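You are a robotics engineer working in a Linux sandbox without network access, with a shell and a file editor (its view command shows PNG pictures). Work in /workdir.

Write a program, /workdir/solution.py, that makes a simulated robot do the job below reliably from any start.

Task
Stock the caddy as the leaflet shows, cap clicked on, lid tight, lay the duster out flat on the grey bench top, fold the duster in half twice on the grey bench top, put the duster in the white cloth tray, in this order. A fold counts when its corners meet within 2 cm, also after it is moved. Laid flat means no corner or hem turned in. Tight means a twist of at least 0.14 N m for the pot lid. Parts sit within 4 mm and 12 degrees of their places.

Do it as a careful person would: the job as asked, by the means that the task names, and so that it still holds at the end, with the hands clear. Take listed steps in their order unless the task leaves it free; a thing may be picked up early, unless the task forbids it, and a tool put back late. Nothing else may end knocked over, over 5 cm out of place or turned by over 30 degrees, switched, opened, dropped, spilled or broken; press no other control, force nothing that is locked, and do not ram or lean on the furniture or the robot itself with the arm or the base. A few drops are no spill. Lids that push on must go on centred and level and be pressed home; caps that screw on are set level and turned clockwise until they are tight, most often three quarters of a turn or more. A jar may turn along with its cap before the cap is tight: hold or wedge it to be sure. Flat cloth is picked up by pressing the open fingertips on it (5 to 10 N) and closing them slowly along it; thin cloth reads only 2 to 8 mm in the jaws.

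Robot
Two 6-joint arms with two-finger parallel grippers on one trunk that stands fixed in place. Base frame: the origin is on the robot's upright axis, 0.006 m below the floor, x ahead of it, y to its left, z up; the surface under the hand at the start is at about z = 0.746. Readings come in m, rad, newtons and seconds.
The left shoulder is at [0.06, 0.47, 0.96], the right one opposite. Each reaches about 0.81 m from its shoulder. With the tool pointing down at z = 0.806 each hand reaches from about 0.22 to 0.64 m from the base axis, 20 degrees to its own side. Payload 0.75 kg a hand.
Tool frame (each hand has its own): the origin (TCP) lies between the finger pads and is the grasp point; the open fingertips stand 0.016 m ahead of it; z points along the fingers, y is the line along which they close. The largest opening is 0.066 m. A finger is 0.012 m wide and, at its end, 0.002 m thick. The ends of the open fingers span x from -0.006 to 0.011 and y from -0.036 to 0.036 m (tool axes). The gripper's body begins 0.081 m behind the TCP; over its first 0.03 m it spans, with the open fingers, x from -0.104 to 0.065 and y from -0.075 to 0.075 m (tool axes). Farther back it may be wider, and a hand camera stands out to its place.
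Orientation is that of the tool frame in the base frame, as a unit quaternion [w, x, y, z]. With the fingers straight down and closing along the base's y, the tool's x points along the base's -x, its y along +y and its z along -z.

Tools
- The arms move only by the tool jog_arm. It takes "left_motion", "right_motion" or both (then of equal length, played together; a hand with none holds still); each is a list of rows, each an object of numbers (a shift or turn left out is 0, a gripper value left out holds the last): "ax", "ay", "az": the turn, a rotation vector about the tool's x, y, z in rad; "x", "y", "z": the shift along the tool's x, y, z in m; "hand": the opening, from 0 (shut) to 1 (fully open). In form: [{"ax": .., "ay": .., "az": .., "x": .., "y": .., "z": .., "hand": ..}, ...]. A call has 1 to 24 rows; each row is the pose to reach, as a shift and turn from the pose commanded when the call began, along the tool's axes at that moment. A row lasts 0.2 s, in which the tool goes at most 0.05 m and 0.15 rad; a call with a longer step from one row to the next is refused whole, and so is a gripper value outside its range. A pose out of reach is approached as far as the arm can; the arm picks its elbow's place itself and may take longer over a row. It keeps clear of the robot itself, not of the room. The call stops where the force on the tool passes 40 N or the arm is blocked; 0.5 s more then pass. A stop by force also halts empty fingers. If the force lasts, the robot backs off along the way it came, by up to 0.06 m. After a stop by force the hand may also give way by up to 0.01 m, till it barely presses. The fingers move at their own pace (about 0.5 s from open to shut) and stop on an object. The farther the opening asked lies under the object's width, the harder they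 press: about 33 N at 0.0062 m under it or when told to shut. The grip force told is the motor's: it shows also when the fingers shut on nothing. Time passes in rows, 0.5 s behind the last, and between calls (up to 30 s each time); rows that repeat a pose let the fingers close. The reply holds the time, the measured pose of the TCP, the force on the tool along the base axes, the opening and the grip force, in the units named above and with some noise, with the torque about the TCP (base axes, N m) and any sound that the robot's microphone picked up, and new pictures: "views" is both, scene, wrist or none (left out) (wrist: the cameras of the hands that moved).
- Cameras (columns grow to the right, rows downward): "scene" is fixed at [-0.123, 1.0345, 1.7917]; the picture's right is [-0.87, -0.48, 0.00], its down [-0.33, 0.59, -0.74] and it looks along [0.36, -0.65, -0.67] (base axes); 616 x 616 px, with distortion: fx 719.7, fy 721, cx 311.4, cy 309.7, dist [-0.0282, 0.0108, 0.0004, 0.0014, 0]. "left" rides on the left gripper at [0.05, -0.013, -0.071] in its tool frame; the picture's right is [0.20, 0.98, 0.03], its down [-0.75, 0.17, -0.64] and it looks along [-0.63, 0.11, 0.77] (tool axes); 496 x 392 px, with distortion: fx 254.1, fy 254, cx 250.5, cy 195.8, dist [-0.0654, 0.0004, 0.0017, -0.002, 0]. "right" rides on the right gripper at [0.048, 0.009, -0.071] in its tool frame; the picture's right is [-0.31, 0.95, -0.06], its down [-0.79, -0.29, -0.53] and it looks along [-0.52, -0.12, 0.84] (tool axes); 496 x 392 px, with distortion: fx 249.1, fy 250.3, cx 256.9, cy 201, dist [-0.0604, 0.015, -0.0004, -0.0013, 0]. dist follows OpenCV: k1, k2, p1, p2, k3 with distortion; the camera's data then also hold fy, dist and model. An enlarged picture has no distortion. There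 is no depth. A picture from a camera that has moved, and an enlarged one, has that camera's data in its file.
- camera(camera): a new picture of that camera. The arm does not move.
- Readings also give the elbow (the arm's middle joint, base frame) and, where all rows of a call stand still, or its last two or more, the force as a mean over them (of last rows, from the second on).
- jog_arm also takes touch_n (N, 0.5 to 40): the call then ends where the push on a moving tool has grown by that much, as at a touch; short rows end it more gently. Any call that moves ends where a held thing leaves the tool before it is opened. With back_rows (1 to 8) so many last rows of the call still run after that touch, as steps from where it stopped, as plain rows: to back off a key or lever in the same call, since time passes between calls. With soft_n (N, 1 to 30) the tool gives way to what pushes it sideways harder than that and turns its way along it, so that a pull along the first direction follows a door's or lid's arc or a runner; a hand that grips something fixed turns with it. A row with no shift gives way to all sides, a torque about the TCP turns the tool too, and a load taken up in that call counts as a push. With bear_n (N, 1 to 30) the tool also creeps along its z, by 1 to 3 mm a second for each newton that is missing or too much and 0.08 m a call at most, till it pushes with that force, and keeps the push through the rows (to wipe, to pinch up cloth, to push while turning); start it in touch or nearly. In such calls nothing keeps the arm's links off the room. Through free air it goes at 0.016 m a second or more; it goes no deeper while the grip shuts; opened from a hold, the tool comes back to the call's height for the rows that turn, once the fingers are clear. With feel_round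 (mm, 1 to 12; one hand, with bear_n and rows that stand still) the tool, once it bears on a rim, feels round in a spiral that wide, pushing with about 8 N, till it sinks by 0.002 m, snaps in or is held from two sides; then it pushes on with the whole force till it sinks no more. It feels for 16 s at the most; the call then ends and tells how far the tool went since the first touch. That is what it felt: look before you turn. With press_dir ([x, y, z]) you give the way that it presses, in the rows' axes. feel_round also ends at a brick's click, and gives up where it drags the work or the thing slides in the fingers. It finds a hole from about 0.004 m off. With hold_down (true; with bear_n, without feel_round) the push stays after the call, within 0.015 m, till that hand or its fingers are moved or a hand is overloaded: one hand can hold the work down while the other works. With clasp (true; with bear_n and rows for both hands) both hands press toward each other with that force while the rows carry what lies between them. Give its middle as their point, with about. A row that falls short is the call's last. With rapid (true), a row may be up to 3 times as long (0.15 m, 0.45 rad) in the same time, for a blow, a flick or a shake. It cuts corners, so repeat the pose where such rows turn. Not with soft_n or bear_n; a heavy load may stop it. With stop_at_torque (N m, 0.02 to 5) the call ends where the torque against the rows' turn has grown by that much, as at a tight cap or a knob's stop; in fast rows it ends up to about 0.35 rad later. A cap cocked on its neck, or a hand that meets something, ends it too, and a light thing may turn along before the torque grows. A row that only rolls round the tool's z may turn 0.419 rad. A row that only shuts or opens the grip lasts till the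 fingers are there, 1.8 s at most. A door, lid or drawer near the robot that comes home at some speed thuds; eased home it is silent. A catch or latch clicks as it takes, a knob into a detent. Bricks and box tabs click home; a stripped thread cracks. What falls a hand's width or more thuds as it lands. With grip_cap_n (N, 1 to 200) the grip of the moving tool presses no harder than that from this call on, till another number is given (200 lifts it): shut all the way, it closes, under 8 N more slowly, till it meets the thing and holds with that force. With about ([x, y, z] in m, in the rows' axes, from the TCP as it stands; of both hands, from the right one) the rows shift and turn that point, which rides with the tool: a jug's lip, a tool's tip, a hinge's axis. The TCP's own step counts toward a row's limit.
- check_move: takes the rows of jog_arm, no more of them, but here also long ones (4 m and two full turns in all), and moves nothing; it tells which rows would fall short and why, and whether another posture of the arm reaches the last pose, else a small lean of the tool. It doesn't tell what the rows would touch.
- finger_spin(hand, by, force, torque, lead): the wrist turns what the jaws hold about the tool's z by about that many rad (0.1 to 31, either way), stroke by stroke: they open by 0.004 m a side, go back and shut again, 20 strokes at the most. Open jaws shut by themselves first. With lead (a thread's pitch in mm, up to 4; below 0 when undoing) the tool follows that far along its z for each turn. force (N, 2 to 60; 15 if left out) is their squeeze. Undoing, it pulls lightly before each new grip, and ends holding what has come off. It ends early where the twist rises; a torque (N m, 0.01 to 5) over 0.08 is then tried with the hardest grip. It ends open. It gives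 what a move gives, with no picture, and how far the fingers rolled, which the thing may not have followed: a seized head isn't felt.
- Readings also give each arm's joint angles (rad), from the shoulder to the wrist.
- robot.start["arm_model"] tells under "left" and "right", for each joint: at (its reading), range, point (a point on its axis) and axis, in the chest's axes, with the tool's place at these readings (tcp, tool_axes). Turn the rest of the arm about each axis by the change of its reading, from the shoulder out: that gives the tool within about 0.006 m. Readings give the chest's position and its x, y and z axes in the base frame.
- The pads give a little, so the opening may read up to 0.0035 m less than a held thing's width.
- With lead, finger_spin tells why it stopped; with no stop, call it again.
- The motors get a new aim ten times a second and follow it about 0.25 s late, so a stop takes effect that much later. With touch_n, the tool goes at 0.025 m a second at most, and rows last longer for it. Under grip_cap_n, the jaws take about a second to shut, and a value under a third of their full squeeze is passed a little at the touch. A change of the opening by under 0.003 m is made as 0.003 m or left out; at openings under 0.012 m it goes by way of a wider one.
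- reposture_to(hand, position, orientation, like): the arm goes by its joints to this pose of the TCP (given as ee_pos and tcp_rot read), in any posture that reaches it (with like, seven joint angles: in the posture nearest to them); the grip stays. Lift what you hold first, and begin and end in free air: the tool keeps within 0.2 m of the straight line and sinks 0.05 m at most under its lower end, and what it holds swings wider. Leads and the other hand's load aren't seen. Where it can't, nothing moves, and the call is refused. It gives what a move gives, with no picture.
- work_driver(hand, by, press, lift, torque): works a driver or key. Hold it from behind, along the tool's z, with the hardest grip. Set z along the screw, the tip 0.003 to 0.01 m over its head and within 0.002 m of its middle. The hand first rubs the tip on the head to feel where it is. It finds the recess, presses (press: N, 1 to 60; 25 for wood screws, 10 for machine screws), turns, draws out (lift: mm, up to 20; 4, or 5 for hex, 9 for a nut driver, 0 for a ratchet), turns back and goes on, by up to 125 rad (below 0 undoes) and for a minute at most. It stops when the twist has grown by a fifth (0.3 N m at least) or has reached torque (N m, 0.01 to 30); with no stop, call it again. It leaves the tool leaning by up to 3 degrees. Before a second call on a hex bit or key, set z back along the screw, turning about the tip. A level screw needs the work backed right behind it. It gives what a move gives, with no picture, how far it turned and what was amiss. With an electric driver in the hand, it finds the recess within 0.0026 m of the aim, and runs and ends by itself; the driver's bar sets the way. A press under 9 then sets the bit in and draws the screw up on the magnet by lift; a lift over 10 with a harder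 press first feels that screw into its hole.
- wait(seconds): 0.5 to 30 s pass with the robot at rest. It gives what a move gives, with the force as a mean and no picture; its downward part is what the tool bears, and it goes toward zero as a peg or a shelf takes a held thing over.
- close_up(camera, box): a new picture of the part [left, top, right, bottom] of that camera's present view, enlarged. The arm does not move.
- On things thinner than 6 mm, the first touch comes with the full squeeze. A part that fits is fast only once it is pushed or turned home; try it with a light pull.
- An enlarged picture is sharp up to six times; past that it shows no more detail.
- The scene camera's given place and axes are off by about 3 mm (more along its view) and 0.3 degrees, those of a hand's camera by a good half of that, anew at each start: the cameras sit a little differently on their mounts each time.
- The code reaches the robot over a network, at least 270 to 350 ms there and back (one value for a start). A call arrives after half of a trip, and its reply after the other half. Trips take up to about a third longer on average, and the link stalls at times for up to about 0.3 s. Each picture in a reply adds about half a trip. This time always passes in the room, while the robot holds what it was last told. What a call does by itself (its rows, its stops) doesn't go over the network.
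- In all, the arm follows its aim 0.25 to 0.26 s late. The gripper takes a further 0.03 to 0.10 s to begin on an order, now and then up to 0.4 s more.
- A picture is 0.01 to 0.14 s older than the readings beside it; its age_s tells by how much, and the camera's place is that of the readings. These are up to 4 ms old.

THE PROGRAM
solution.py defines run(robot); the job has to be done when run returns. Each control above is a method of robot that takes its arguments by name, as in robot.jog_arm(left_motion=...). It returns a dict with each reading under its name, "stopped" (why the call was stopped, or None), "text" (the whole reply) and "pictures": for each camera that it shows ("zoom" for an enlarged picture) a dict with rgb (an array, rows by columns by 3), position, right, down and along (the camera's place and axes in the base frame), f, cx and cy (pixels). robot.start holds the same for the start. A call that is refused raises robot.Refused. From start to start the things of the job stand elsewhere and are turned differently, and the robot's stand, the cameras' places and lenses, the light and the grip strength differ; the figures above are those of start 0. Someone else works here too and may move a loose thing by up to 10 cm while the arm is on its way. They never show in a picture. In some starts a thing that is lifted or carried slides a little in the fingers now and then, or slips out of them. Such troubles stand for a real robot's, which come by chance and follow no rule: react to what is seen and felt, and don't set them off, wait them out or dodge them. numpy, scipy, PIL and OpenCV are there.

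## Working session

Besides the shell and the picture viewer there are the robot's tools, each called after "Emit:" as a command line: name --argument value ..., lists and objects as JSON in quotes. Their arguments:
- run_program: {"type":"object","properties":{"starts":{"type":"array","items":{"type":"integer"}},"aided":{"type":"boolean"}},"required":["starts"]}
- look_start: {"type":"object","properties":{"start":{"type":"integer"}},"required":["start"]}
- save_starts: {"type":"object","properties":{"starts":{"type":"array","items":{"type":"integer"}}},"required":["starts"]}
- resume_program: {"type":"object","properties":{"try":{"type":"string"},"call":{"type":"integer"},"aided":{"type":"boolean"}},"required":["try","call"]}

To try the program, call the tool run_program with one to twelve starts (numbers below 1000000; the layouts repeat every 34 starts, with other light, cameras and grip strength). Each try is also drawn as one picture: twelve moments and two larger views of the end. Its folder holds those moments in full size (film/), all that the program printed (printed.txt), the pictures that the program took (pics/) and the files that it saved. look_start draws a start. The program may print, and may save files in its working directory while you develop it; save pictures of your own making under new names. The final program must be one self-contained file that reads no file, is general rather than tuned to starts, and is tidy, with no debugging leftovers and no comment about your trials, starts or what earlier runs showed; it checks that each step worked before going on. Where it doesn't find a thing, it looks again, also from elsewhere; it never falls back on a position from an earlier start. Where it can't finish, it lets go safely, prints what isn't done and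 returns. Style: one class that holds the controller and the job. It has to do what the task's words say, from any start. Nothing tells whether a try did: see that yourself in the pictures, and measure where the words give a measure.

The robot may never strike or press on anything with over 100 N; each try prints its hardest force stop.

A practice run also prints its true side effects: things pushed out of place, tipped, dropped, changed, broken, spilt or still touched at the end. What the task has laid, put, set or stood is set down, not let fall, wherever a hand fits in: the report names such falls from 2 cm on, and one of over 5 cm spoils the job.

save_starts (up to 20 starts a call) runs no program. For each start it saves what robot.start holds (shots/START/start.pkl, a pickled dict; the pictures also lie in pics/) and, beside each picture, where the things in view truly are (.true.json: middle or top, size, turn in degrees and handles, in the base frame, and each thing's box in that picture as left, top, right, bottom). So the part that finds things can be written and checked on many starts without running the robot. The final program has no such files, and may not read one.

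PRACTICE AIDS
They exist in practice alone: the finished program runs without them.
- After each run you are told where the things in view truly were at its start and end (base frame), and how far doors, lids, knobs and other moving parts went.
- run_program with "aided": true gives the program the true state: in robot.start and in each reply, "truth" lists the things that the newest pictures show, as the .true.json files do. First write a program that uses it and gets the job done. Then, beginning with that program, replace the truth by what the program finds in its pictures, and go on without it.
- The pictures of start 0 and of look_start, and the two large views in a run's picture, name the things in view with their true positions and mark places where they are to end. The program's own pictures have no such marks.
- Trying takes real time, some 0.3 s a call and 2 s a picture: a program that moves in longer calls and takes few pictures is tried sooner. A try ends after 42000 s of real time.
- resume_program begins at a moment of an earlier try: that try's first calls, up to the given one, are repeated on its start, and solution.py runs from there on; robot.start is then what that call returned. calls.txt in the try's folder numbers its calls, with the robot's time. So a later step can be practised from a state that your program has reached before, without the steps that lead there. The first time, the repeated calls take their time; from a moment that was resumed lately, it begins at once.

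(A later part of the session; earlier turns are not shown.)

Emit:
resume_program --try "028_start17" --call 364 --aided true

```text
start 17: the program ran to its end; ended at 1003 s after 146 calls; force stops 0; side effects: none; picture: runs/034_start17/film.png
truly, at the start (base frame, m): care caddy middle [0.447, 0.421, 0.752], turned -176.0 degrees; spray can middle [0.344, 0.3, 0.787], turned -62.0 degrees; grease pot middle [0.417, 0.064, 0.763], turned -90.0 degrees; oil bottle middle [0.582, 0.212, 0.787], turned -16.0 degrees; wire brush middle [0.379, -0.407, 0.75], turned -100.0 degrees; brass rod middle [0.337, -0.397, 0.753], turned -137.0 degrees; polishing stone middle [0.29, -0.384, 0.749], turned -136.0 degrees; can cap middle [0.518, 0.177, 0.75], turned -3.0 degrees; pot lid middle [0.34, -0.014, 0.743], turned 128.0 degrees; duster middle [0.508, -0.099, 0.755], its own corners [[0.42, -0.053, 0.737], [0.438, -0.172, 0.737], [0.585, -0.078, 0.737], [0.544, 0.025, 0.737]], 28% lying open; grey bench top top [0.559, -0.054, 0.737], turned -87.0 degrees; white cloth tray top [0.609, -0.384, 0.741], turned -95.0 degrees; cloth tray middle [0.609, -0.384, 0.749], turned -95.0 degrees; tool rest middle [0.337, -0.456, 0.743], turned -137.0 degrees
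truly, at the end (base frame, m): care caddy middle [0.447, 0.422, 0.752], turned -177.0 degrees; spray can middle [0.511, 0.407, 0.794], turned -41.0 degrees; grease pot middle [0.389, 0.399, 0.77], turned 146.0 degrees; oil bottle middle [0.453, 0.404, 0.794], turned 2.0 degrees; wire brush middle [0.509, 0.456, 0.799], turned -177.0 degrees; brass rod middle [0.45, 0.453, 0.799], turned 21.0 degrees; polishing stone middle [0.386, 0.45, 0.794], turned 93.0 degrees; can cap middle [0.511, 0.407, 0.838], turned 19.0 degrees; pot lid middle [0.389, 0.399, 0.793], turned -70.0 degrees; duster middle [0.607, -0.356, 0.754], its own corners [[0.594, -0.23, 0.737], [0.543, -0.254, 0.782], [0.658, -0.31, 0.742], [0.7, -0.314, 0.741]], 31% lying open; grey bench top top [0.559, -0.054, 0.737], turned -87.0 degrees; white cloth tray top [0.609, -0.384, 0.741], turned -95.0 degrees; cloth tray middle [0.609, -0.384, 0.749], turned -95.0 degrees; tool rest middle [0.337, -0.456, 0.743], turned -137.0 degrees
```

```bash
cd /workdir && grep -E "cloth|pinch|span|FAIL|>>" runs/034_start17/notes.txt | cut -c1-170 | head -60; python tmp/cl.py 6 310 '034_start17'; python - <<'E'
from dev.util import *
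V=views('034_start17');print(' '.join(str(n)+V[n][1]['args']['camera'][0] for n in V))
E
```

```text
[370 677.9] cloth area 0.258 sides [179. 120. 190. 171.] dent 31 | (0.28, 61) [[416, -52, 0], [433, -171, 0], [581, -78, 0], [540, 25, 0]] 
[381 708.9] cloth area 0.5 sides [245. 224. 214. 239.] dent 21 | (0.52, 51) [[327, 149, 0], [345, -82, 0], [553, -50, 0], [563, 73, 0]] 
[390 726.5] cloth area 0.609 sides [296. 240. 209. 245.] dent 18 | (0.63, 40) [[320, 130, 0], [310, -158, 2], [548, -55, 0], [561, 76, 0]] 
[398 744.8] pinch left 4.5 0.0021 [-1.5  1.  10.2] [ 1.82 -2.16  2.22] [0.34 0.1 ] lean 0.0
[398 744.8] pinch right 4.5 0.0021 [ 1.4  1.5 13.7] [2.97 1.51 2.86] [ 0.34 -0.14] lean 0.0
[404 757.0]    span 0.2938 [-3.4  0.4 -2.9] [7.  6.1 1.9]
[413 780.1] cloth area 0.839 sides [345. 244. 351. 227.] dent 10 | (0.85, 19) [[356, 162, 1], [292, -169, 0], [547, -195, 0], [549, 159, 0]] 
[420 797.4]    >> jog_arm stopped in row 8 (left hand): the held thing left the tool; the commanded pose is now the measured one | 
[421 798.4] pinch right 4.5 0.0021 [3.2 1.9 4.5] [3.17 1.02 3.55] [ 0.52 -0.17] lean 0.0
[421 798.4] pinch left 4.5 0.0021 [-1.2  0.5  4.7] [1.7  0.21 2.73] [0.52 0.14] lean 0.17
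[425 807.1]    span 0.3188 [ 5.4 -9.2  2.3] [4.6 9.8 1.8]
[434 829.5] cloth area 0.823 sides [351. 219. 352. 237.] dent 14 | (0.83, 19) [[313, 180, 0], [338, -167, 0], [500, -181, 1], [557, 165, 0]] 
[442 853.2] pinch right 4.5 0.0071 [-1.1 -0.9 14.7] [3.01 0.65 3.8 ] [ 0.5  -0.16] lean 0.0
[442 853.2] pinch left 4.5 0.0023 [ 2.8 -2.  11.1] [ 1.97 -1.52  1.28] [0.52 0.15] lean 0.0
[445 860.5]    span 0.3088 [ 5.  -8.5  2.7] [4.6 7.3 2. ]
[454 883.1] cloth area 0.797 sides [353. 191. 352. 251.] dent 9 | (0.81, 21) [[316, 167, 0], [355, -183, 0], [500, -171, 1], [561, 172, 0]] 
[457 885.6] cloth area 0.798 sides [351. 190. 354. 252.] dent 8 | (0.81, 21) [[316, 167, 0], [355, -183, 0], [500, -171, 1], [561, 172, 0]] 
[464 902.8]    >> jog_arm stopped in row 8 (right hand): the held thing left the tool; the commanded pose is now the measured one | 
[465 904.0] pinch left 4.5 0.0021 [-1.3  0.2  2.8] [1.85 0.11 1.5 ] [0.43 0.14] lean 0.0
[465 904.0] pinch right 4.5 0.0021 [-1.4  0.3  5. ] [1.05 0.76 2.82] [ 0.43 -0.15] lean 0.0
[477 929.0] cloth area 0.507 sides [352. 148. 367. 131.] dent 16 | (0.52, 14) [[463, 170, 4], [447, -183, 0], [483, -166, 0], [455, 185, 2]] 
[483 943.1] pinch right 4.5 0.0042 [ 0.  -0.2 11.9] [2.22 2.84 4.52] [ 0.41 -0.  ] lean 0.17
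[493 964.5] cloth area 0.226 sides [168. 122. 182. 131.] dent 7 | (0.25, 27) [[499, 30, 2], [466, 3, 0], [452, 9, 0], [494, 37, 3]] 
[499 977.2] pinch right 4.5 0.0044 [-3.8 -4.3  9.7] [ 5.85 -3.16  4.47] [ 0.43 -0.12] lean 0.0
[510 1001.9] cloth area 0.256 sides [231. 137. 150. 161.] dent 24 | (0.31, 45) [[589, -230, 0], [538, -254, 45], [652, -310, 5], [694, -315, 4]] 
365s 367r 369s 370r 373l 380s 381r 383r 389s 390r 393l 394r 405s 412s 413r 416r 417l 426s 433s 434r 437r 438l 446s 453s 454r 456s 457r 460l 461r 467s 470l 471r 476s 477r 479r 485s 488r 492s 493r 495r 502s 505r 509s 510r
```

View /workdir/tmp/o.png

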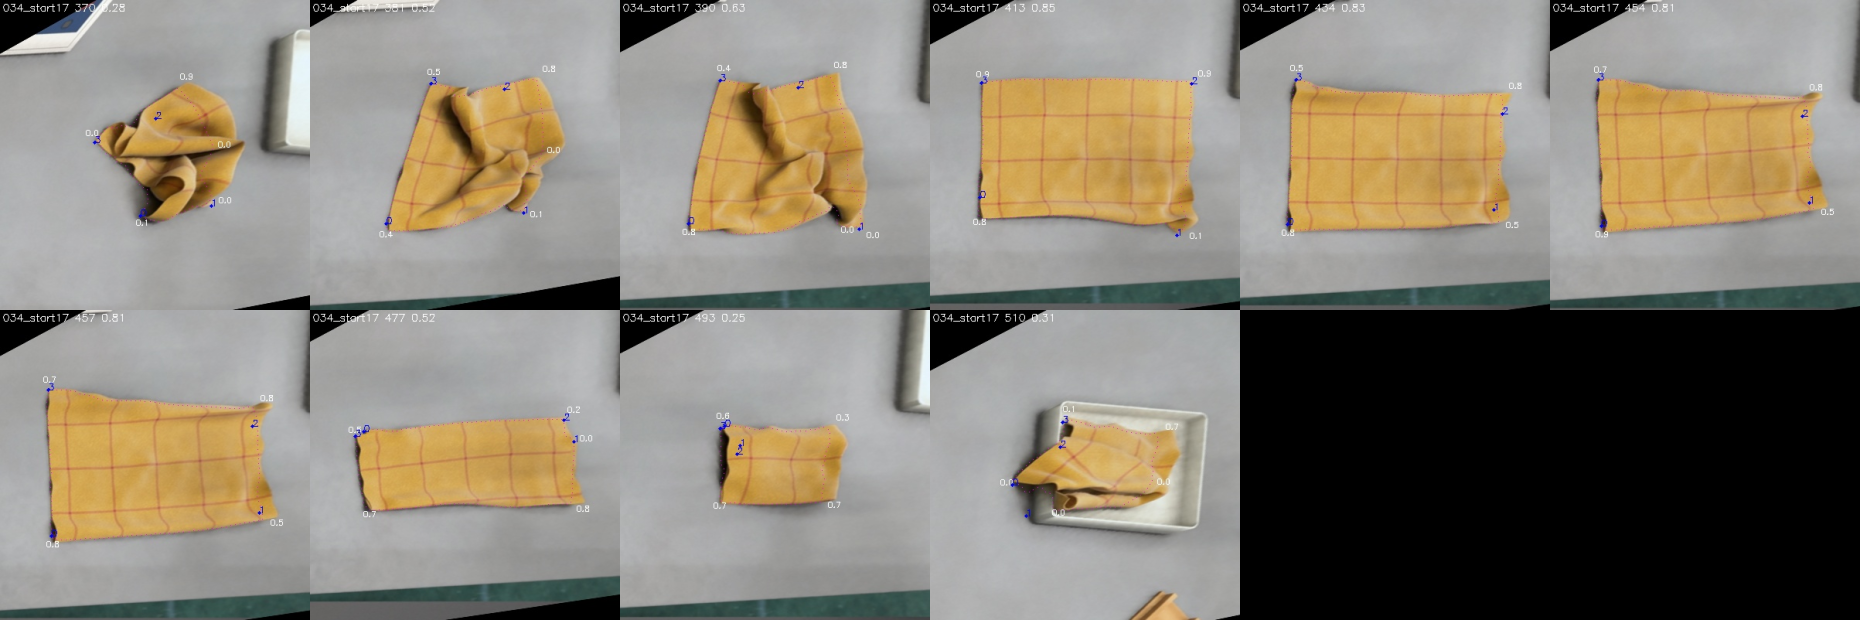

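```bash
cd /workdir && cat >> dev/harness.py <<'E'
def next_variant():
    L = open('/workdir/tmp/queue.txt').read().strip().split('\n'); open('/workdir/tmp/queue.txt', 'w').write('\n'.join(L[1:] + L[:1]))
    open('notes.txt', 'a').write('VARIANT ' + L[0] + '\n'); return eval('dict(' + L[0] + ')')
E
cat > tmp/y4.py <<'E'
STATE='/workdir/runs/034_start17/state_390_seen.pkl'
def hang(self, rim, phi, du, dv, phih, lam, width=.042, pitch=0, pull=.007, keep=1):
    phi, phih = np.radians([phi, phih])
    C = rim_corners(rim); w = -self.site[:3, 0]
    ends = {h: max(C, key=lambda c: c[0] @ self.site[:3, :3] @ [-1, -.8 * SENSE[h], 0]) for h in HANDS}
    stances, base = {}, {}
    for h, (tip, before, after, sq) in ends.items():
        hem, flank = (after, before) if h == 'left' else (before, after)
        if sq < .4: hem = unit(ends[OTHER[h]][0] - tip); flank = np.cross(UP, hem) * -SENSE[h]
        spots = tip + du * hem + dv * flank + np.outer(np.arange(0, .02, .002), hem + flank)
        spot = spots[np.minimum(ring_depth(rim, spots), .012).argmax()]
        c = unit(-np.cos(phi) * hem - np.sin(phi) * flank)
        o = -SENSE[h] * self.site[:3, 1]
        def R(p, l, pt, c=c, o=o): return turn(pt * np.cross(w, UP)) @ turn(l * np.cross(-o, UP)) @ swing(c, np.cos(p) * o + np.sin(p) * w)
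        stances[h] = self.stance(h, spot, c, [shifted(hinge(R(phih, lam, pitch), spot), -.1 * w + .2 * UP)])[1]; base[h] = R
    self.take_aim(stances, rim)
    self.pinch(stances, width)
    left, right = (stances[hand][:3, 3] for hand in HANDS)
    def held(back, height, span, part=1):
        return {h: pose(base[h](phi + part * (phih - phi), part * lam, part * pitch) @ stances[h][:3, :3], carry(
            self.site, [-(DUSTER_SIZE[0] / 2 - 0.03 - back), -SENSE[h] * span / 2, height])) for h in HANDS}
    span = max(length(left - right) - 0.05, 0.2)
    self.place["duster"] = self.site
    self.sweep([{h: shifted(t, 0.08 * UP + 0.02 * SENSE[h] * unit(left - right)) for h, t in stances.items()}, held(0.16, 0.3, span)], 0.025)
    while span < 0.4 and self.span() > span - pull:
        self.check_hold(HANDS); span += 0.016
        self.sweep([held(0.16, 0.3, span)])
    span = self.span()
    self.note('   span', span, self.force('left'), self.force('right'))
    self.sweep([held(0.3, 0.28, span)])
    v = self.look('scene', carry(self.site, box_corners((0.14, 0.4, 0.3)) + [.2, 0, 0])); cv2.imwrite(f'fit_{self.n:03d}_cloth.jpg', (v['image'] * 150).clip(0, 255)[..., ::-1])
    self.sweep([held(0.1, 0.08, span, .8), held(0.04, 0.02, span, .3), held(0.0, 0.004, span, 0)], 0.016)
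    self.check_hold(HANDS)
    widths = np.r_[0, np.linspace(0, width + .004, 7), width + .004]
    ways = {h: keep * (np.cos(phi) * -SENSE[h] * self.site[:3, 1] + np.sin(phi) * w) for h in HANDS}
    self.press(held(0.0, 0.0, span, 0), widths, 3.0, ways, widths / 2)
    self.sweep([self.raised(held(0.0, 0.07, span, 0), 0.0, ways, 0.023)], touching=False)
def experiment(j):
    V = next_variant()
    for _ in range(2): hang(j, j.see_duster(), **V)
    j.see_duster(); j.mark('seen')
E
cat > tmp/queue.txt <<'E'
phi=45,du=.026,dv=.024,phih=90,lam=.6
phi=0,du=.026,dv=.014,phih=-40,lam=0
phi=-45,du=.02,dv=.018,phih=-45,lam=0,keep=0
phi=0,du=.026,dv=.014,phih=60,lam=0
E
python build.py tmp/y4.py
```

```text
(no output)
```

Emit:
resume_program --try "034_start17" --call 390 --aided true

```text
start 17: the program ran to its end; ended at 881 s after 66 calls; force stops 0; side effects: none; picture: runs/035_start17/film.png
truly, at the start (base frame, m): care caddy middle [0.447, 0.421, 0.752], turned -176.0 degrees; spray can middle [0.344, 0.3, 0.787], turned -62.0 degrees; grease pot middle [0.417, 0.064, 0.763], turned -90.0 degrees; oil bottle middle [0.582, 0.212, 0.787], turned -16.0 degrees; wire brush middle [0.379, -0.407, 0.75], turned -100.0 degrees; brass rod middle [0.337, -0.397, 0.753], turned -137.0 degrees; polishing stone middle [0.29, -0.384, 0.749], turned -136.0 degrees; can cap middle [0.518, 0.177, 0.75], turned -3.0 degrees; pot lid middle [0.34, -0.014, 0.743], turned 128.0 degrees; duster middle [0.508, -0.099, 0.755], its own corners [[0.42, -0.053, 0.737], [0.438, -0.172, 0.737], [0.585, -0.078, 0.737], [0.544, 0.025, 0.737]], 28% lying open; grey bench top top [0.559, -0.054, 0.737], turned -87.0 degrees; white cloth tray top [0.609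, -0.384, 0.741], turned -95.0 degrees; cloth tray middle [0.609, -0.384, 0.749], turned -95.0 degrees; tool rest middle [0.337, -0.456, 0.743], turned -137.0 degrees
truly, at the end (base frame, m): care caddy middle [0.447, 0.422, 0.752], turned -177.0 degrees; spray can middle [0.511, 0.407, 0.794], turned -41.0 degrees; grease pot middle [0.389, 0.399, 0.77], turned 146.0 degrees; oil bottle middle [0.453, 0.404, 0.794], turned 2.0 degrees; wire brush middle [0.509, 0.456, 0.799], turned -177.0 degrees; brass rod middle [0.45, 0.453, 0.799], turned 21.0 degrees; polishing stone middle [0.386, 0.45, 0.794], turned 93.0 degrees; can cap middle [0.511, 0.407, 0.838], turned 19.0 degrees; pot lid middle [0.389, 0.399, 0.793], turned -70.0 degrees; duster middle [0.397, -0.012, 0.739], its own corners [[0.292, 0.15, 0.737], [0.278, -0.196, 0.747], [0.549, -0.175, 0.737], [0.51, 0.174, 0.737]], 92% lying open; grey bench top top [0.559, -0.054, 0.737], turned -87.0 degrees; white cloth tray top [0.609, -0.384, 0.741], turned -95.0 degrees; cloth tray middle [0.609, -0.384, 0.749], turned -95.0 degrees; tool rest middle [0.337, -0.456, 0.743], turned -137.0 degrees
[ WARN:0@223.200] global loadsave.cpp:1063 imwrite_ Unsupported depth image for selected encoder is fallbacked to CV_8U.
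```

Emit:
resume_program --try "034_start17" --call 390 --aided true

```text
start 17: the program ran to its end; ended at 834 s after 46 calls; force stops 0; side effects: none; picture: runs/036_start17/film.png
truly, at the start (base frame, m): care caddy middle [0.447, 0.421, 0.752], turned -176.0 degrees; spray can middle [0.344, 0.3, 0.787], turned -62.0 degrees; grease pot middle [0.417, 0.064, 0.763], turned -90.0 degrees; oil bottle middle [0.582, 0.212, 0.787], turned -16.0 degrees; wire brush middle [0.379, -0.407, 0.75], turned -100.0 degrees; brass rod middle [0.337, -0.397, 0.753], turned -137.0 degrees; polishing stone middle [0.29, -0.384, 0.749], turned -136.0 degrees; can cap middle [0.518, 0.177, 0.75], turned -3.0 degrees; pot lid middle [0.34, -0.014, 0.743], turned 128.0 degrees; duster middle [0.508, -0.099, 0.755], its own corners [[0.42, -0.053, 0.737], [0.438, -0.172, 0.737], [0.585, -0.078, 0.737], [0.544, 0.025, 0.737]], 28% lying open; grey bench top top [0.559, -0.054, 0.737], turned -87.0 degrees; white cloth tray top [0.609, -0.384, 0.741], turned -95.0 degrees; cloth tray middle [0.609, -0.384, 0.749], turned -95.0 degrees; tool rest middle [0.337, -0.456, 0.743], turned -137.0 degrees
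truly, at the end (base frame, m): care caddy middle [0.447, 0.422, 0.752], turned -177.0 degrees; spray can middle [0.511, 0.407, 0.794], turned -41.0 degrees; grease pot middle [0.389, 0.399, 0.77], turned 146.0 degrees; oil bottle middle [0.453, 0.404, 0.794], turned 2.0 degrees; wire brush middle [0.509, 0.456, 0.799], turned -177.0 degrees; brass rod middle [0.45, 0.453, 0.799], turned 21.0 degrees; polishing stone middle [0.386, 0.45, 0.794], turned 93.0 degrees; can cap middle [0.511, 0.407, 0.838], turned 19.0 degrees; pot lid middle [0.389, 0.399, 0.793], turned -70.0 degrees; duster middle [0.417, -0.016, 0.741], its own corners [[0.309, 0.154, 0.737], [0.306, -0.177, 0.739], [0.472, -0.115, 0.737], [0.52, 0.13, 0.737]], 79% lying open; grey bench top top [0.559, -0.054, 0.737], turned -87.0 degrees; white cloth tray top [0.609, -0.384, 0.741], turned -95.0 degrees; cloth tray middle [0.609, -0.384, 0.749], turned -95.0 degrees; tool rest middle [0.337, -0.456, 0.743], turned -137.0 degrees
[ WARN:0@94.971] global loadsave.cpp:1063 imwrite_ Unsupported depth image for selected encoder is fallbacked to CV_8U.
```

Emit:
resume_program --try "034_start17" --call 390 --aided true

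```text
start 17: the program ran to its end; ended at 853 s after 51 calls; force stops 0; side effects: none; picture: runs/037_start17/film.png
truly, at the start (base frame, m): care caddy middle [0.447, 0.421, 0.752], turned -176.0 degrees; spray can middle [0.344, 0.3, 0.787], turned -62.0 degrees; grease pot middle [0.417, 0.064, 0.763], turned -90.0 degrees; oil bottle middle [0.582, 0.212, 0.787], turned -16.0 degrees; wire brush middle [0.379, -0.407, 0.75], turned -100.0 degrees; brass rod middle [0.337, -0.397, 0.753], turned -137.0 degrees; polishing stone middle [0.29, -0.384, 0.749], turned -136.0 degrees; can cap middle [0.518, 0.177, 0.75], turned -3.0 degrees; pot lid middle [0.34, -0.014, 0.743], turned 128.0 degrees; duster middle [0.508, -0.099, 0.755], its own corners [[0.42, -0.053, 0.737], [0.438, -0.172, 0.737], [0.585, -0.078, 0.737], [0.544, 0.025, 0.737]], 28% lying open; grey bench top top [0.559, -0.054, 0.737], turned -87.0 degrees; white cloth tray top [0.609, -0.384, 0.741], turned -95.0 degrees; cloth tray middle [0.609, -0.384, 0.749], turned -95.0 degrees; tool rest middle [0.337, -0.456, 0.743], turned -137.0 degrees
truly, at the end (base frame, m): care caddy middle [0.447, 0.422, 0.752], turned -177.0 degrees; spray can middle [0.511, 0.407, 0.794], turned -41.0 degrees; grease pot middle [0.389, 0.399, 0.77], turned 146.0 degrees; oil bottle middle [0.453, 0.404, 0.794], turned 2.0 degrees; wire brush middle [0.509, 0.456, 0.799], turned -177.0 degrees; brass rod middle [0.45, 0.453, 0.799], turned 21.0 degrees; polishing stone middle [0.386, 0.45, 0.794], turned 93.0 degrees; can cap middle [0.511, 0.407, 0.838], turned 19.0 degrees; pot lid middle [0.389, 0.399, 0.793], turned -70.0 degrees; duster middle [0.428, -0.013, 0.74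], its own corners [[0.297, 0.158, 0.743], [0.296, -0.169, 0.739], [0.538, -0.1, 0.737], [0.561, 0.153, 0.737]], 83% lying open; grey bench top top [0.559, -0.054, 0.737], turned -87.0 degrees; white cloth tray top [0.609, -0.384, 0.741], turned -95.0 degrees; cloth tray middle [0.609, -0.384, 0.749], turned -95.0 degrees; tool rest middle [0.337, -0.456, 0.743], turned -137.0 degrees
[ WARN:0@108.208] global loadsave.cpp:1063 imwrite_ Unsupported depth image for selected encoder is fallbacked to CV_8U.
```

Emit:
resume_program --try "034_start17" --call 390 --aided true

```text
start 17: the program ran to its end; ended at 840 s after 46 calls; force stops 0; side effects: none; picture: runs/038_start17/film.png
truly, at the start (base frame, m): care caddy middle [0.447, 0.421, 0.752], turned -176.0 degrees; spray can middle [0.344, 0.3, 0.787], turned -62.0 degrees; grease pot middle [0.417, 0.064, 0.763], turned -90.0 degrees; oil bottle middle [0.582, 0.212, 0.787], turned -16.0 degrees; wire brush middle [0.379, -0.407, 0.75], turned -100.0 degrees; brass rod middle [0.337, -0.397, 0.753], turned -137.0 degrees; polishing stone middle [0.29, -0.384, 0.749], turned -136.0 degrees; can cap middle [0.518, 0.177, 0.75], turned -3.0 degrees; pot lid middle [0.34, -0.014, 0.743], turned 128.0 degrees; duster middle [0.508, -0.099, 0.755], its own corners [[0.42, -0.053, 0.737], [0.438, -0.172, 0.737], [0.585, -0.078, 0.737], [0.544, 0.025, 0.737]], 28% lying open; grey bench top top [0.559, -0.054, 0.737], turned -87.0 degrees; white cloth tray top [0.609, -0.384, 0.741], turned -95.0 degrees; cloth tray middle [0.609, -0.384, 0.749], turned -95.0 degrees; tool rest middle [0.337, -0.456, 0.743], turned -137.0 degrees
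truly, at the end (base frame, m): care caddy middle [0.447, 0.422, 0.752], turned -177.0 degrees; spray can middle [0.511, 0.407, 0.794], turned -41.0 degrees; grease pot middle [0.389, 0.399, 0.77], turned 146.0 degrees; oil bottle middle [0.453, 0.404, 0.794], turned 2.0 degrees; wire brush middle [0.509, 0.456, 0.799], turned -177.0 degrees; brass rod middle [0.45, 0.453, 0.799], turned 21.0 degrees; polishing stone middle [0.386, 0.45, 0.794], turned 93.0 degrees; can cap middle [0.511, 0.407, 0.838], turned 19.0 degrees; pot lid middle [0.389, 0.399, 0.793], turned -70.0 degrees; duster middle [0.427, -0.034, 0.74], its own corners [[0.303, 0.147, 0.737], [0.298, -0.183, 0.739], [0.54, -0.156, 0.737], [0.577, 0.119, 0.737]], 83% lying open; grey bench top top [0.559, -0.054, 0.737], turned -87.0 degrees; white cloth tray top [0.609, -0.384, 0.741], turned -95.0 degrees; cloth tray middle [0.609, -0.384, 0.749], turned -95.0 degrees; tool rest middle [0.337, -0.456, 0.743], turned -137.0 degrees
[ WARN:0@116.292] global loadsave.cpp:1063 imwrite_ Unsupported depth image for selected encoder is fallbacked to CV_8U.
```

```bash
cd /workdir; grep -hE "VARI|cloth|span|FAIL|>>|Error" runs/03[5-8]_start17/notes.txt | cut -c1-170 | head -60; python tmp/cl.py 5 330 '03[5-8]_start17'
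```

```text
VARIANT phi=45,du=.026,dv=.024,phih=90,lam=.6
[393 728.9] cloth area 0.61 sides [296. 239. 209. 246.] dent 18 | (0.63, 40) [[320, 130, 0], [310, -158, 2], [548, -55, 0], [561, 76, 0]] 
[413 774.6]    span 0.284 [ 7.3 -6.   2.1] [6.1 3.9 0.8]
[423 798.3] cloth area 0.925 sides [351. 255. 350. 257.] dent 13 | (0.93, 12) [[288, 173, 0], [269, -172, 3], [542, -182, 0], [532, 170, 0]] 
[446 856.0]    span 0.2937 [ 7.4 -4.9  1.4] [7.2 5.1 1. ]
[456 879.8] cloth area 0.899 sides [351. 264. 349. 234.] dent 10 | (0.92, 17) [[289, 152, 0], [273, -194, 10], [544, -175, 0], [507, 174, 0]] 
VARIANT phi=0,du=.026,dv=.014,phih=-40,lam=0
[393 729.0] cloth area 0.608 sides [295. 237. 208. 245.] dent 17 | (0.63, 40) [[320, 130, 0], [310, -158, 2], [548, -55, 0], [561, 76, 0]] 
[405 762.1]    span 0.2378 [ 3.2 -5.3 -0.2] [-1.2  1.7 -1.7]
[415 785.0] cloth area 0.707 sides [338. 234. 260. 248.] dent 52 | (0.73, 28) [[315, 168, 0], [303, -167, 3], [483, -78, 0], [463, 87, 1]] 
[426 810.4]    span 0.236 [ 2.8 -5.3 -1.9] [ 8.7 10.6  3.3]
[436 833.4] cloth area 0.776 sides [342. 231. 284. 264.] dent 29 | (0.79, 29) [[306, 156, 0], [301, -175, 2], [468, -114, 0], [517, 130, 0]] 
VARIANT phi=-45,du=.02,dv=.018,phih=-45,lam=0,keep=0
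[393 729.0] cloth area 0.608 sides [295. 237. 208. 245.] dent 17 | (0.63, 40) [[320, 130, 0], [310, -158, 2], [548, -55, 0], [561, 76, 0]] 
[408 766.1]    span 0.2783 [-3.1 -1.9 -3.5] [3.1 6.2 0.5]
[418 800.0] cloth area 0.793 sides [331. 237. 291. 267.] dent 23 | (0.82, 28) [[284, 157, 0], [305, -181, 0], [527, -80, 0], [547, 161, 0]] 
[431 828.4]    span 0.29 [ 4.5 -7.2  0.2] [ 4.   7.4 -1.1]
[441 852.4] cloth area 0.822 sides [337. 250. 296. 256.] dent 14 | (0.83, 21) [[294, 160, 6], [291, -167, 2], [534, -100, 0], [558, 153, 0]] 
VARIANT phi=0,du=.026,dv=.014,phih=60,lam=0
[393 728.9] cloth area 0.608 sides [295. 236. 208. 245.] dent 17 | (0.63, 40) [[320, 130, 0], [310, -158, 2], [548, -55, 0], [561, 76, 0]] 
[405 761.8]    span 0.2303 [ 1.8 -5.   1.8] [5.4 7.2 0.3]
[415 785.2] cloth area 0.803 sides [332. 238. 294. 266.] dent 20 | (0.81, 24) [[282, 152, 0], [302, -162, 3], [543, -85, 0], [554, 165, 0]] 
[426 815.4]    span 0.2188 [-0.6 -2.  -3.5] [ 0.2  3.1 -2.3]
[436 838.8] cloth area 0.82 sides [330. 235. 309. 272.] dent 16 | (0.83, 26) [[300, 149, 0], [293, -181, 2], [535, -156, 0], [574, 119, 0]] 
```

View /workdir/tmp/o.png

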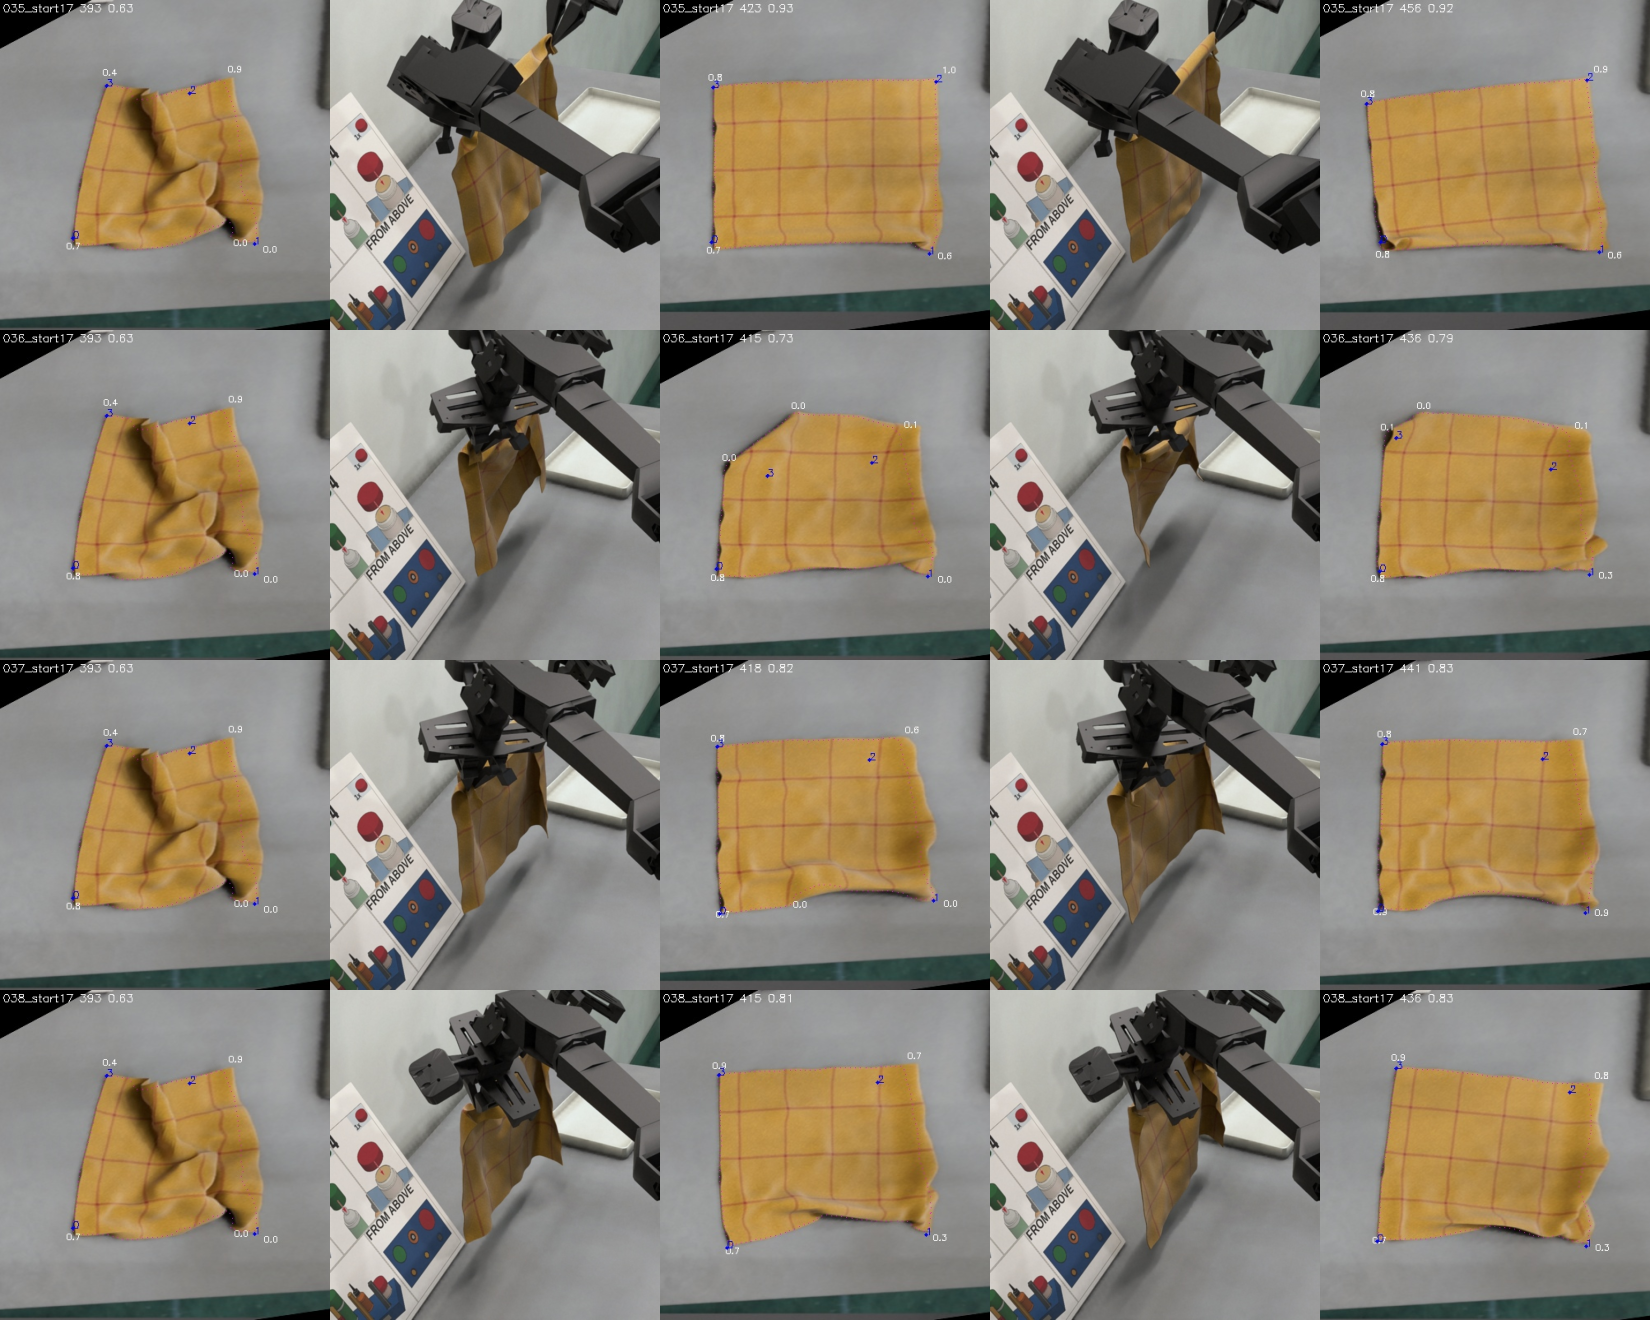

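```bash
cd /workdir && python - <<'E'
s=open('tmp/y4.py').read()
s=s.replace("phi, du, dv, phih, lam, width=.042, pitch=0, pull=.007, keep=1","phi, du, dv, alpha, beta, tau, width=.042, keep=1")
s=s.replace("phi, phih = np.radians([phi, phih])","phi, alpha, beta, tau = np.radians([phi, alpha, beta, tau])")
s=s.replace("""        def R(p, l, pt, c=c, o=o): return turn(pt * np.cross(w, UP)) @ turn(l * np.cross(-o, UP)) @ swing(c, np.cos(p) * o + np.sin(p) * w)
""","""        def R(p, c=c, o=o):
            c0 = np.cos(phi - tau * min(1, 3 * p)) * o + np.sin(phi - tau * min(1, 3 * p)) * w
            return turn(p * alpha * np.cross(w, UP)) @ turn(p * beta * np.cross(UP, c0)) @ swing(c, c0)
""")
s=s.replace("R(phih, lam, pitch)","R(1)").replace("base[h](phi + part * (phih - phi), part * lam, part * pitch)","base[h](part)")
s=s.replace("""    while span < 0.4 and self.span() > span - pull:
        self.check_hold(HANDS); span += 0.016
        self.sweep([held(0.16, 0.3, span)])
""","""    last = 0
    while span < 0.4 and self.span() > last + .009:
        self.check_hold(HANDS); span += 0.018; last = self.span()
        self.sweep([held(0.16, 0.3, span)])
        self.note('      grow', span, self.span(), self.force('left')[1], self.force('right')[1])
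""")
s=s.replace("[held(0.1, 0.08, span, .8), held(0.04, 0.02, span, .3), held(0.0, 0.004, span, 0)]","[held(0.09, 0.08, span, .85), held(0.025, 0.055, span, .6), held(0.004, 0.025, span, .35), held(0.0, 0.004, span, 0)]")
s=s.replace(".clip(0, 255)[..., ::-1]",".clip(0, 255).astype(np.uint8)[..., ::-1]")
open('tmp/y4.py','w').write(s)
E
cat > tmp/queue.txt <<'E'
phi=45,du=.026,dv=.022,alpha=100,beta=90,tau=10
phi=45,du=.018,dv=.015,alpha=90,beta=90,tau=10,width=.034
phi=30,du=.026,dv=.015,alpha=90,beta=90,tau=0
E
python build.py tmp/y4.py
```

```text
(no output)
```

Emit:
resume_program --try "034_start17" --call 390 --aided true

```text
start 17: the program ran to its end; ended at 858 s after 58 calls; force stops 0; side effects: none; picture: runs/039_start17/film.png
truly, at the start (base frame, m): care caddy middle [0.447, 0.421, 0.752], turned -176.0 degrees; spray can middle [0.344, 0.3, 0.787], turned -62.0 degrees; grease pot middle [0.417, 0.064, 0.763], turned -90.0 degrees; oil bottle middle [0.582, 0.212, 0.787], turned -16.0 degrees; wire brush middle [0.379, -0.407, 0.75], turned -100.0 degrees; brass rod middle [0.337, -0.397, 0.753], turned -137.0 degrees; polishing stone middle [0.29, -0.384, 0.749], turned -136.0 degrees; can cap middle [0.518, 0.177, 0.75], turned -3.0 degrees; pot lid middle [0.34, -0.014, 0.743], turned 128.0 degrees; duster middle [0.508, -0.099, 0.755], its own corners [[0.42, -0.053, 0.737], [0.438, -0.172, 0.737], [0.585, -0.078, 0.737], [0.544, 0.025, 0.737]], 28% lying open; grey bench top top [0.559, -0.054, 0.737], turned -87.0 degrees; white cloth tray top [0.609, -0.384, 0.741], turned -95.0 degrees; cloth tray middle [0.609, -0.384, 0.749], turned -95.0 degrees; tool rest middle [0.337, -0.456, 0.743], turned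 -137.0 degrees
truly, at the end (base frame, m): care caddy middle [0.447, 0.422, 0.752], turned -177.0 degrees; spray can middle [0.511, 0.407, 0.794], turned -41.0 degrees; grease pot middle [0.389, 0.399, 0.77], turned 146.0 degrees; oil bottle middle [0.453, 0.404, 0.794], turned 2.0 degrees; wire brush middle [0.509, 0.456, 0.799], turned -177.0 degrees; brass rod middle [0.45, 0.453, 0.799], turned 21.0 degrees; polishing stone middle [0.386, 0.45, 0.794], turned 93.0 degrees; can cap middle [0.511, 0.407, 0.838], turned 19.0 degrees; pot lid middle [0.389, 0.399, 0.793], turned -70.0 degrees; duster middle [0.4, -0.001, 0.738], its own corners [[0.256, 0.161, 0.737], [0.281, -0.188, 0.742], [0.55, -0.167, 0.737], [0.519, 0.184, 0.737]], 98% lying open; grey bench top top [0.559, -0.054, 0.737], turned -87.0 degrees; white cloth tray top [0.609, -0.384, 0.741], turned -95.0 degrees; cloth tray middle [0.609, -0.384, 0.749], turned -95.0 degrees; tool rest middle [0.337, -0.456, 0.743], turned -137.0 degrees
```

Emit:
resume_program --try "034_start17" --call 390 --aided true

```text
start 17: the program ran to its end; ended at 838 s after 48 calls; force stops 0; side effects: none; picture: runs/040_start17/film.png
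truly, at the start (base frame, m): care caddy middle [0.447, 0.421, 0.752], turned -176.0 degrees; spray can middle [0.344, 0.3, 0.787], turned -62.0 degrees; grease pot middle [0.417, 0.064, 0.763], turned -90.0 degrees; oil bottle middle [0.582, 0.212, 0.787], turned -16.0 degrees; wire brush middle [0.379, -0.407, 0.75], turned -100.0 degrees; brass rod middle [0.337, -0.397, 0.753], turned -137.0 degrees; polishing stone middle [0.29, -0.384, 0.749], turned -136.0 degrees; can cap middle [0.518, 0.177, 0.75], turned -3.0 degrees; pot lid middle [0.34, -0.014, 0.743], turned 128.0 degrees; duster middle [0.508, -0.099, 0.755], its own corners [[0.42, -0.053, 0.737], [0.438, -0.172, 0.737], [0.585, -0.078, 0.737], [0.544, 0.025, 0.737]], 28% lying open; grey bench top top [0.559, -0.054, 0.737], turned -87.0 degrees; white cloth tray top [0.609, -0.384, 0.741], turned -95.0 degrees; cloth tray middle [0.609, -0.384, 0.749], turned -95.0 degrees; tool rest middle [0.337, -0.456, 0.743], turned -137.0 degrees
truly, at the end (base frame, m): care caddy middle [0.447, 0.422, 0.752], turned -177.0 degrees; spray can middle [0.511, 0.407, 0.794], turned -41.0 degrees; grease pot middle [0.389, 0.399, 0.77], turned 146.0 degrees; oil bottle middle [0.453, 0.404, 0.794], turned 2.0 degrees; wire brush middle [0.509, 0.456, 0.799], turned -177.0 degrees; brass rod middle [0.45, 0.453, 0.799], turned 21.0 degrees; polishing stone middle [0.386, 0.45, 0.794], turned 93.0 degrees; can cap middle [0.511, 0.407, 0.838], turned 19.0 degrees; pot lid middle [0.389, 0.399, 0.793], turned -70.0 degrees; duster middle [0.414, -0.006, 0.738], its own corners [[0.277, 0.161, 0.74], [0.286, -0.185, 0.741], [0.557, -0.179, 0.737], [0.541, 0.172, 0.737]], 97% lying open; grey bench top top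 [0.559, -0.054, 0.737], turned -87.0 degrees; white cloth tray top [0.609, -0.384, 0.741], turned -95.0 degrees; cloth tray middle [0.609, -0.384, 0.749], turned -95.0 degrees; tool rest middle [0.337, -0.456, 0.743], turned -137.0 degrees
```

Emit:
resume_program --try "034_start17" --call 390 --aided true

```text
start 17: the program ran to its end; ended at 841 s after 49 calls; force stops 0; side effects: none; picture: runs/041_start17/film.png
truly, at the start (base frame, m): care caddy middle [0.447, 0.421, 0.752], turned -176.0 degrees; spray can middle [0.344, 0.3, 0.787], turned -62.0 degrees; grease pot middle [0.417, 0.064, 0.763], turned -90.0 degrees; oil bottle middle [0.582, 0.212, 0.787], turned -16.0 degrees; wire brush middle [0.379, -0.407, 0.75], turned -100.0 degrees; brass rod middle [0.337, -0.397, 0.753], turned -137.0 degrees; polishing stone middle [0.29, -0.384, 0.749], turned -136.0 degrees; can cap middle [0.518, 0.177, 0.75], turned -3.0 degrees; pot lid middle [0.34, -0.014, 0.743], turned 128.0 degrees; duster middle [0.508, -0.099, 0.755], its own corners [[0.42, -0.053, 0.737], [0.438, -0.172, 0.737], [0.585, -0.078, 0.737], [0.544, 0.025, 0.737]], 28% lying open; grey bench top top [0.559, -0.054, 0.737], turned -87.0 degrees; white cloth tray top [0.609, -0.384, 0.741], turned -95.0 degrees; cloth tray middle [0.609, -0.384, 0.749], turned -95.0 degrees; tool rest middle [0.337, -0.456, 0.743], turned -137.0 degrees
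truly, at the end (base frame, m): care caddy middle [0.447, 0.422, 0.752], turned -177.0 degrees; spray can middle [0.511, 0.407, 0.794], turned -41.0 degrees; grease pot middle [0.389, 0.399, 0.77], turned 146.0 degrees; oil bottle middle [0.453, 0.404, 0.794], turned 2.0 degrees; wire brush middle [0.509, 0.456, 0.799], turned -177.0 degrees; brass rod middle [0.45, 0.453, 0.799], turned 21.0 degrees; polishing stone middle [0.386, 0.45, 0.794], turned 93.0 degrees; can cap middle [0.511, 0.407, 0.838], turned 19.0 degrees; pot lid middle [0.389, 0.399, 0.793], turned -70.0 degrees; duster middle [0.411, -0.013, 0.739], its own corners [[0.299, 0.164, 0.737], [0.293, -0.177, 0.739], [0.538, -0.152, 0.737], [0.544, 0.159, 0.737]], 89% lying open; grey bench top top [0.559, -0.054, 0.737], turned -87.0 degrees; white cloth tray top [0.609, -0.384, 0.741], turned -95.0 degrees; cloth tray middle [0.609, -0.384, 0.749], turned -95.0 degrees; tool rest middle [0.337, -0.456, 0.743], turned -137.0 degrees
```

```bash
cd /workdir; grep -hE "VARI|cloth|span|FAIL|>>|Error" runs/039_start17/notes.txt runs/04[01]_start17/notes.txt | grep -v '^.393' | cut -c1-170 | head -60; grep -h grow runs/039_start17/notes.txt | head -9; python tmp/cl.py 5 330 039_start17 '04[01]_start17'
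```

```text
VARIANT phi=45,du=.026,dv=.022,alpha=100,beta=90,tau=10
[408 765.2]    span 0.2893 [ 6.6 -5.2 -0.2] [ 5.5  5.1 -0.8]
[417 788.3] cloth area 0.785 sides [363. 255. 284. 229.] dent 14 | (0.79, 29) [[288, 181, 0], [280, -174, 3], [449, -129, 2], [492, 171, 0]] 
[439 834.0]    span 0.2966 [ 6.5 -5.8 -0.4] [ 6.1  5.2 -0.5]
[448 857.3] cloth area 0.975 sides [353. 271. 350. 269.] dent 7 | (0.98, 9) [[253, 163, 0], [276, -186, 5], [545, -167, 0], [516, 184, 0]] 
VARIANT phi=45,du=.018,dv=.015,alpha=90,beta=90,tau=10,width=.034
[408 764.1]    span 0.2912 [ 5.9 -4.9 -0.7] [ 4.3  4.1 -1. ]
[417 787.0] cloth area 0.926 sides [350. 269. 348. 248.] dent 4 | (0.93, 14) [[295, 178, 0], [285, -176, 2], [556, -166, 0], [534, 184, 0]] 
[429 814.2]    span 0.3083 [ 5.9 -7.1  0.5] [5.  6.5 0. ]
[438 837.1] cloth area 0.964 sides [351. 271. 350. 266.] dent 11 | (0.97, 12) [[274, 163, 3], [281, -183, 4], [552, -179, 0], [538, 172, 0]] 
VARIANT phi=30,du=.026,dv=.015,alpha=90,beta=90,tau=0
[407 759.2]    span 0.2683 [ 5.3 -6.4  0.2] [ 4.9  6.4 -1.4]
[417 783.8] cloth area 0.848 sides [351. 247. 319. 252.] dent 19 | (0.86, 22) [[298, 167, 0], [294, -169, 0], [530, -100, 0], [544, 169, 0]] 
[429 815.5]    span 0.2699 [ 4.4 -4.8 -0.4] [ 4.3  4.6 -0.1]
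[439 840.0] cloth area 0.873 sides [353. 242. 341. 251.] dent 17 | (0.89, 23) [[296, 166, 0], [288, -175, 2], [533, -152, 0], [541, 159, 0]] 
[403 758.0]       grow 0.218 0.2181 -3.2 2.6
[404 759.4]       grow 0.236 0.2356 -3.2 2.4
[405 760.9]       grow 0.254 0.2531 -3.2 2.6
[406 762.3]       grow 0.272 0.2698 -3.0 2.4
[407 763.8]       grow 0.29 0.2843 -2.9 3.5
[408 765.2]       grow 0.308 0.2893 -5.2 5.1
[436 829.7]       grow 0.2621 0.2624 -1.9 1.0
[437 831.1]       grow 0.2801 0.279 -2.5 2.5
[438 832.5]       grow 0.2981 0.2917 -3.8 3.0
```

View /workdir/tmp/o.png

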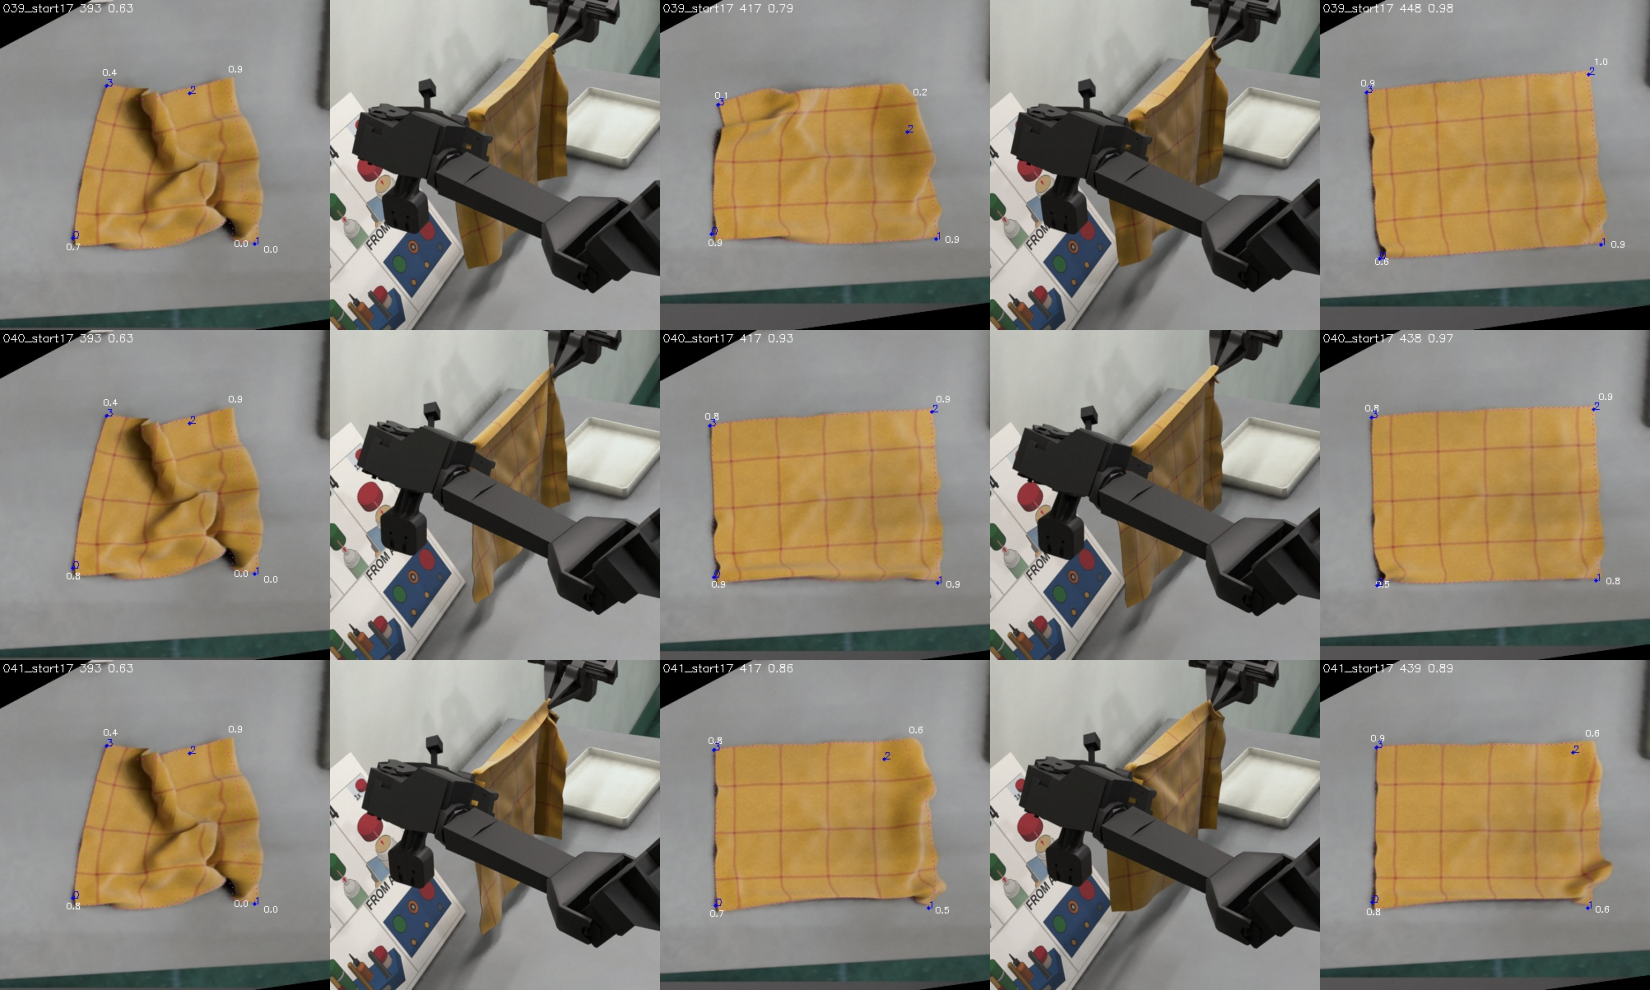

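```bash
cd /workdir && python tmp/show.py 5 330 034_start17:485,488,492,502,505
```

```text
(no output)
```

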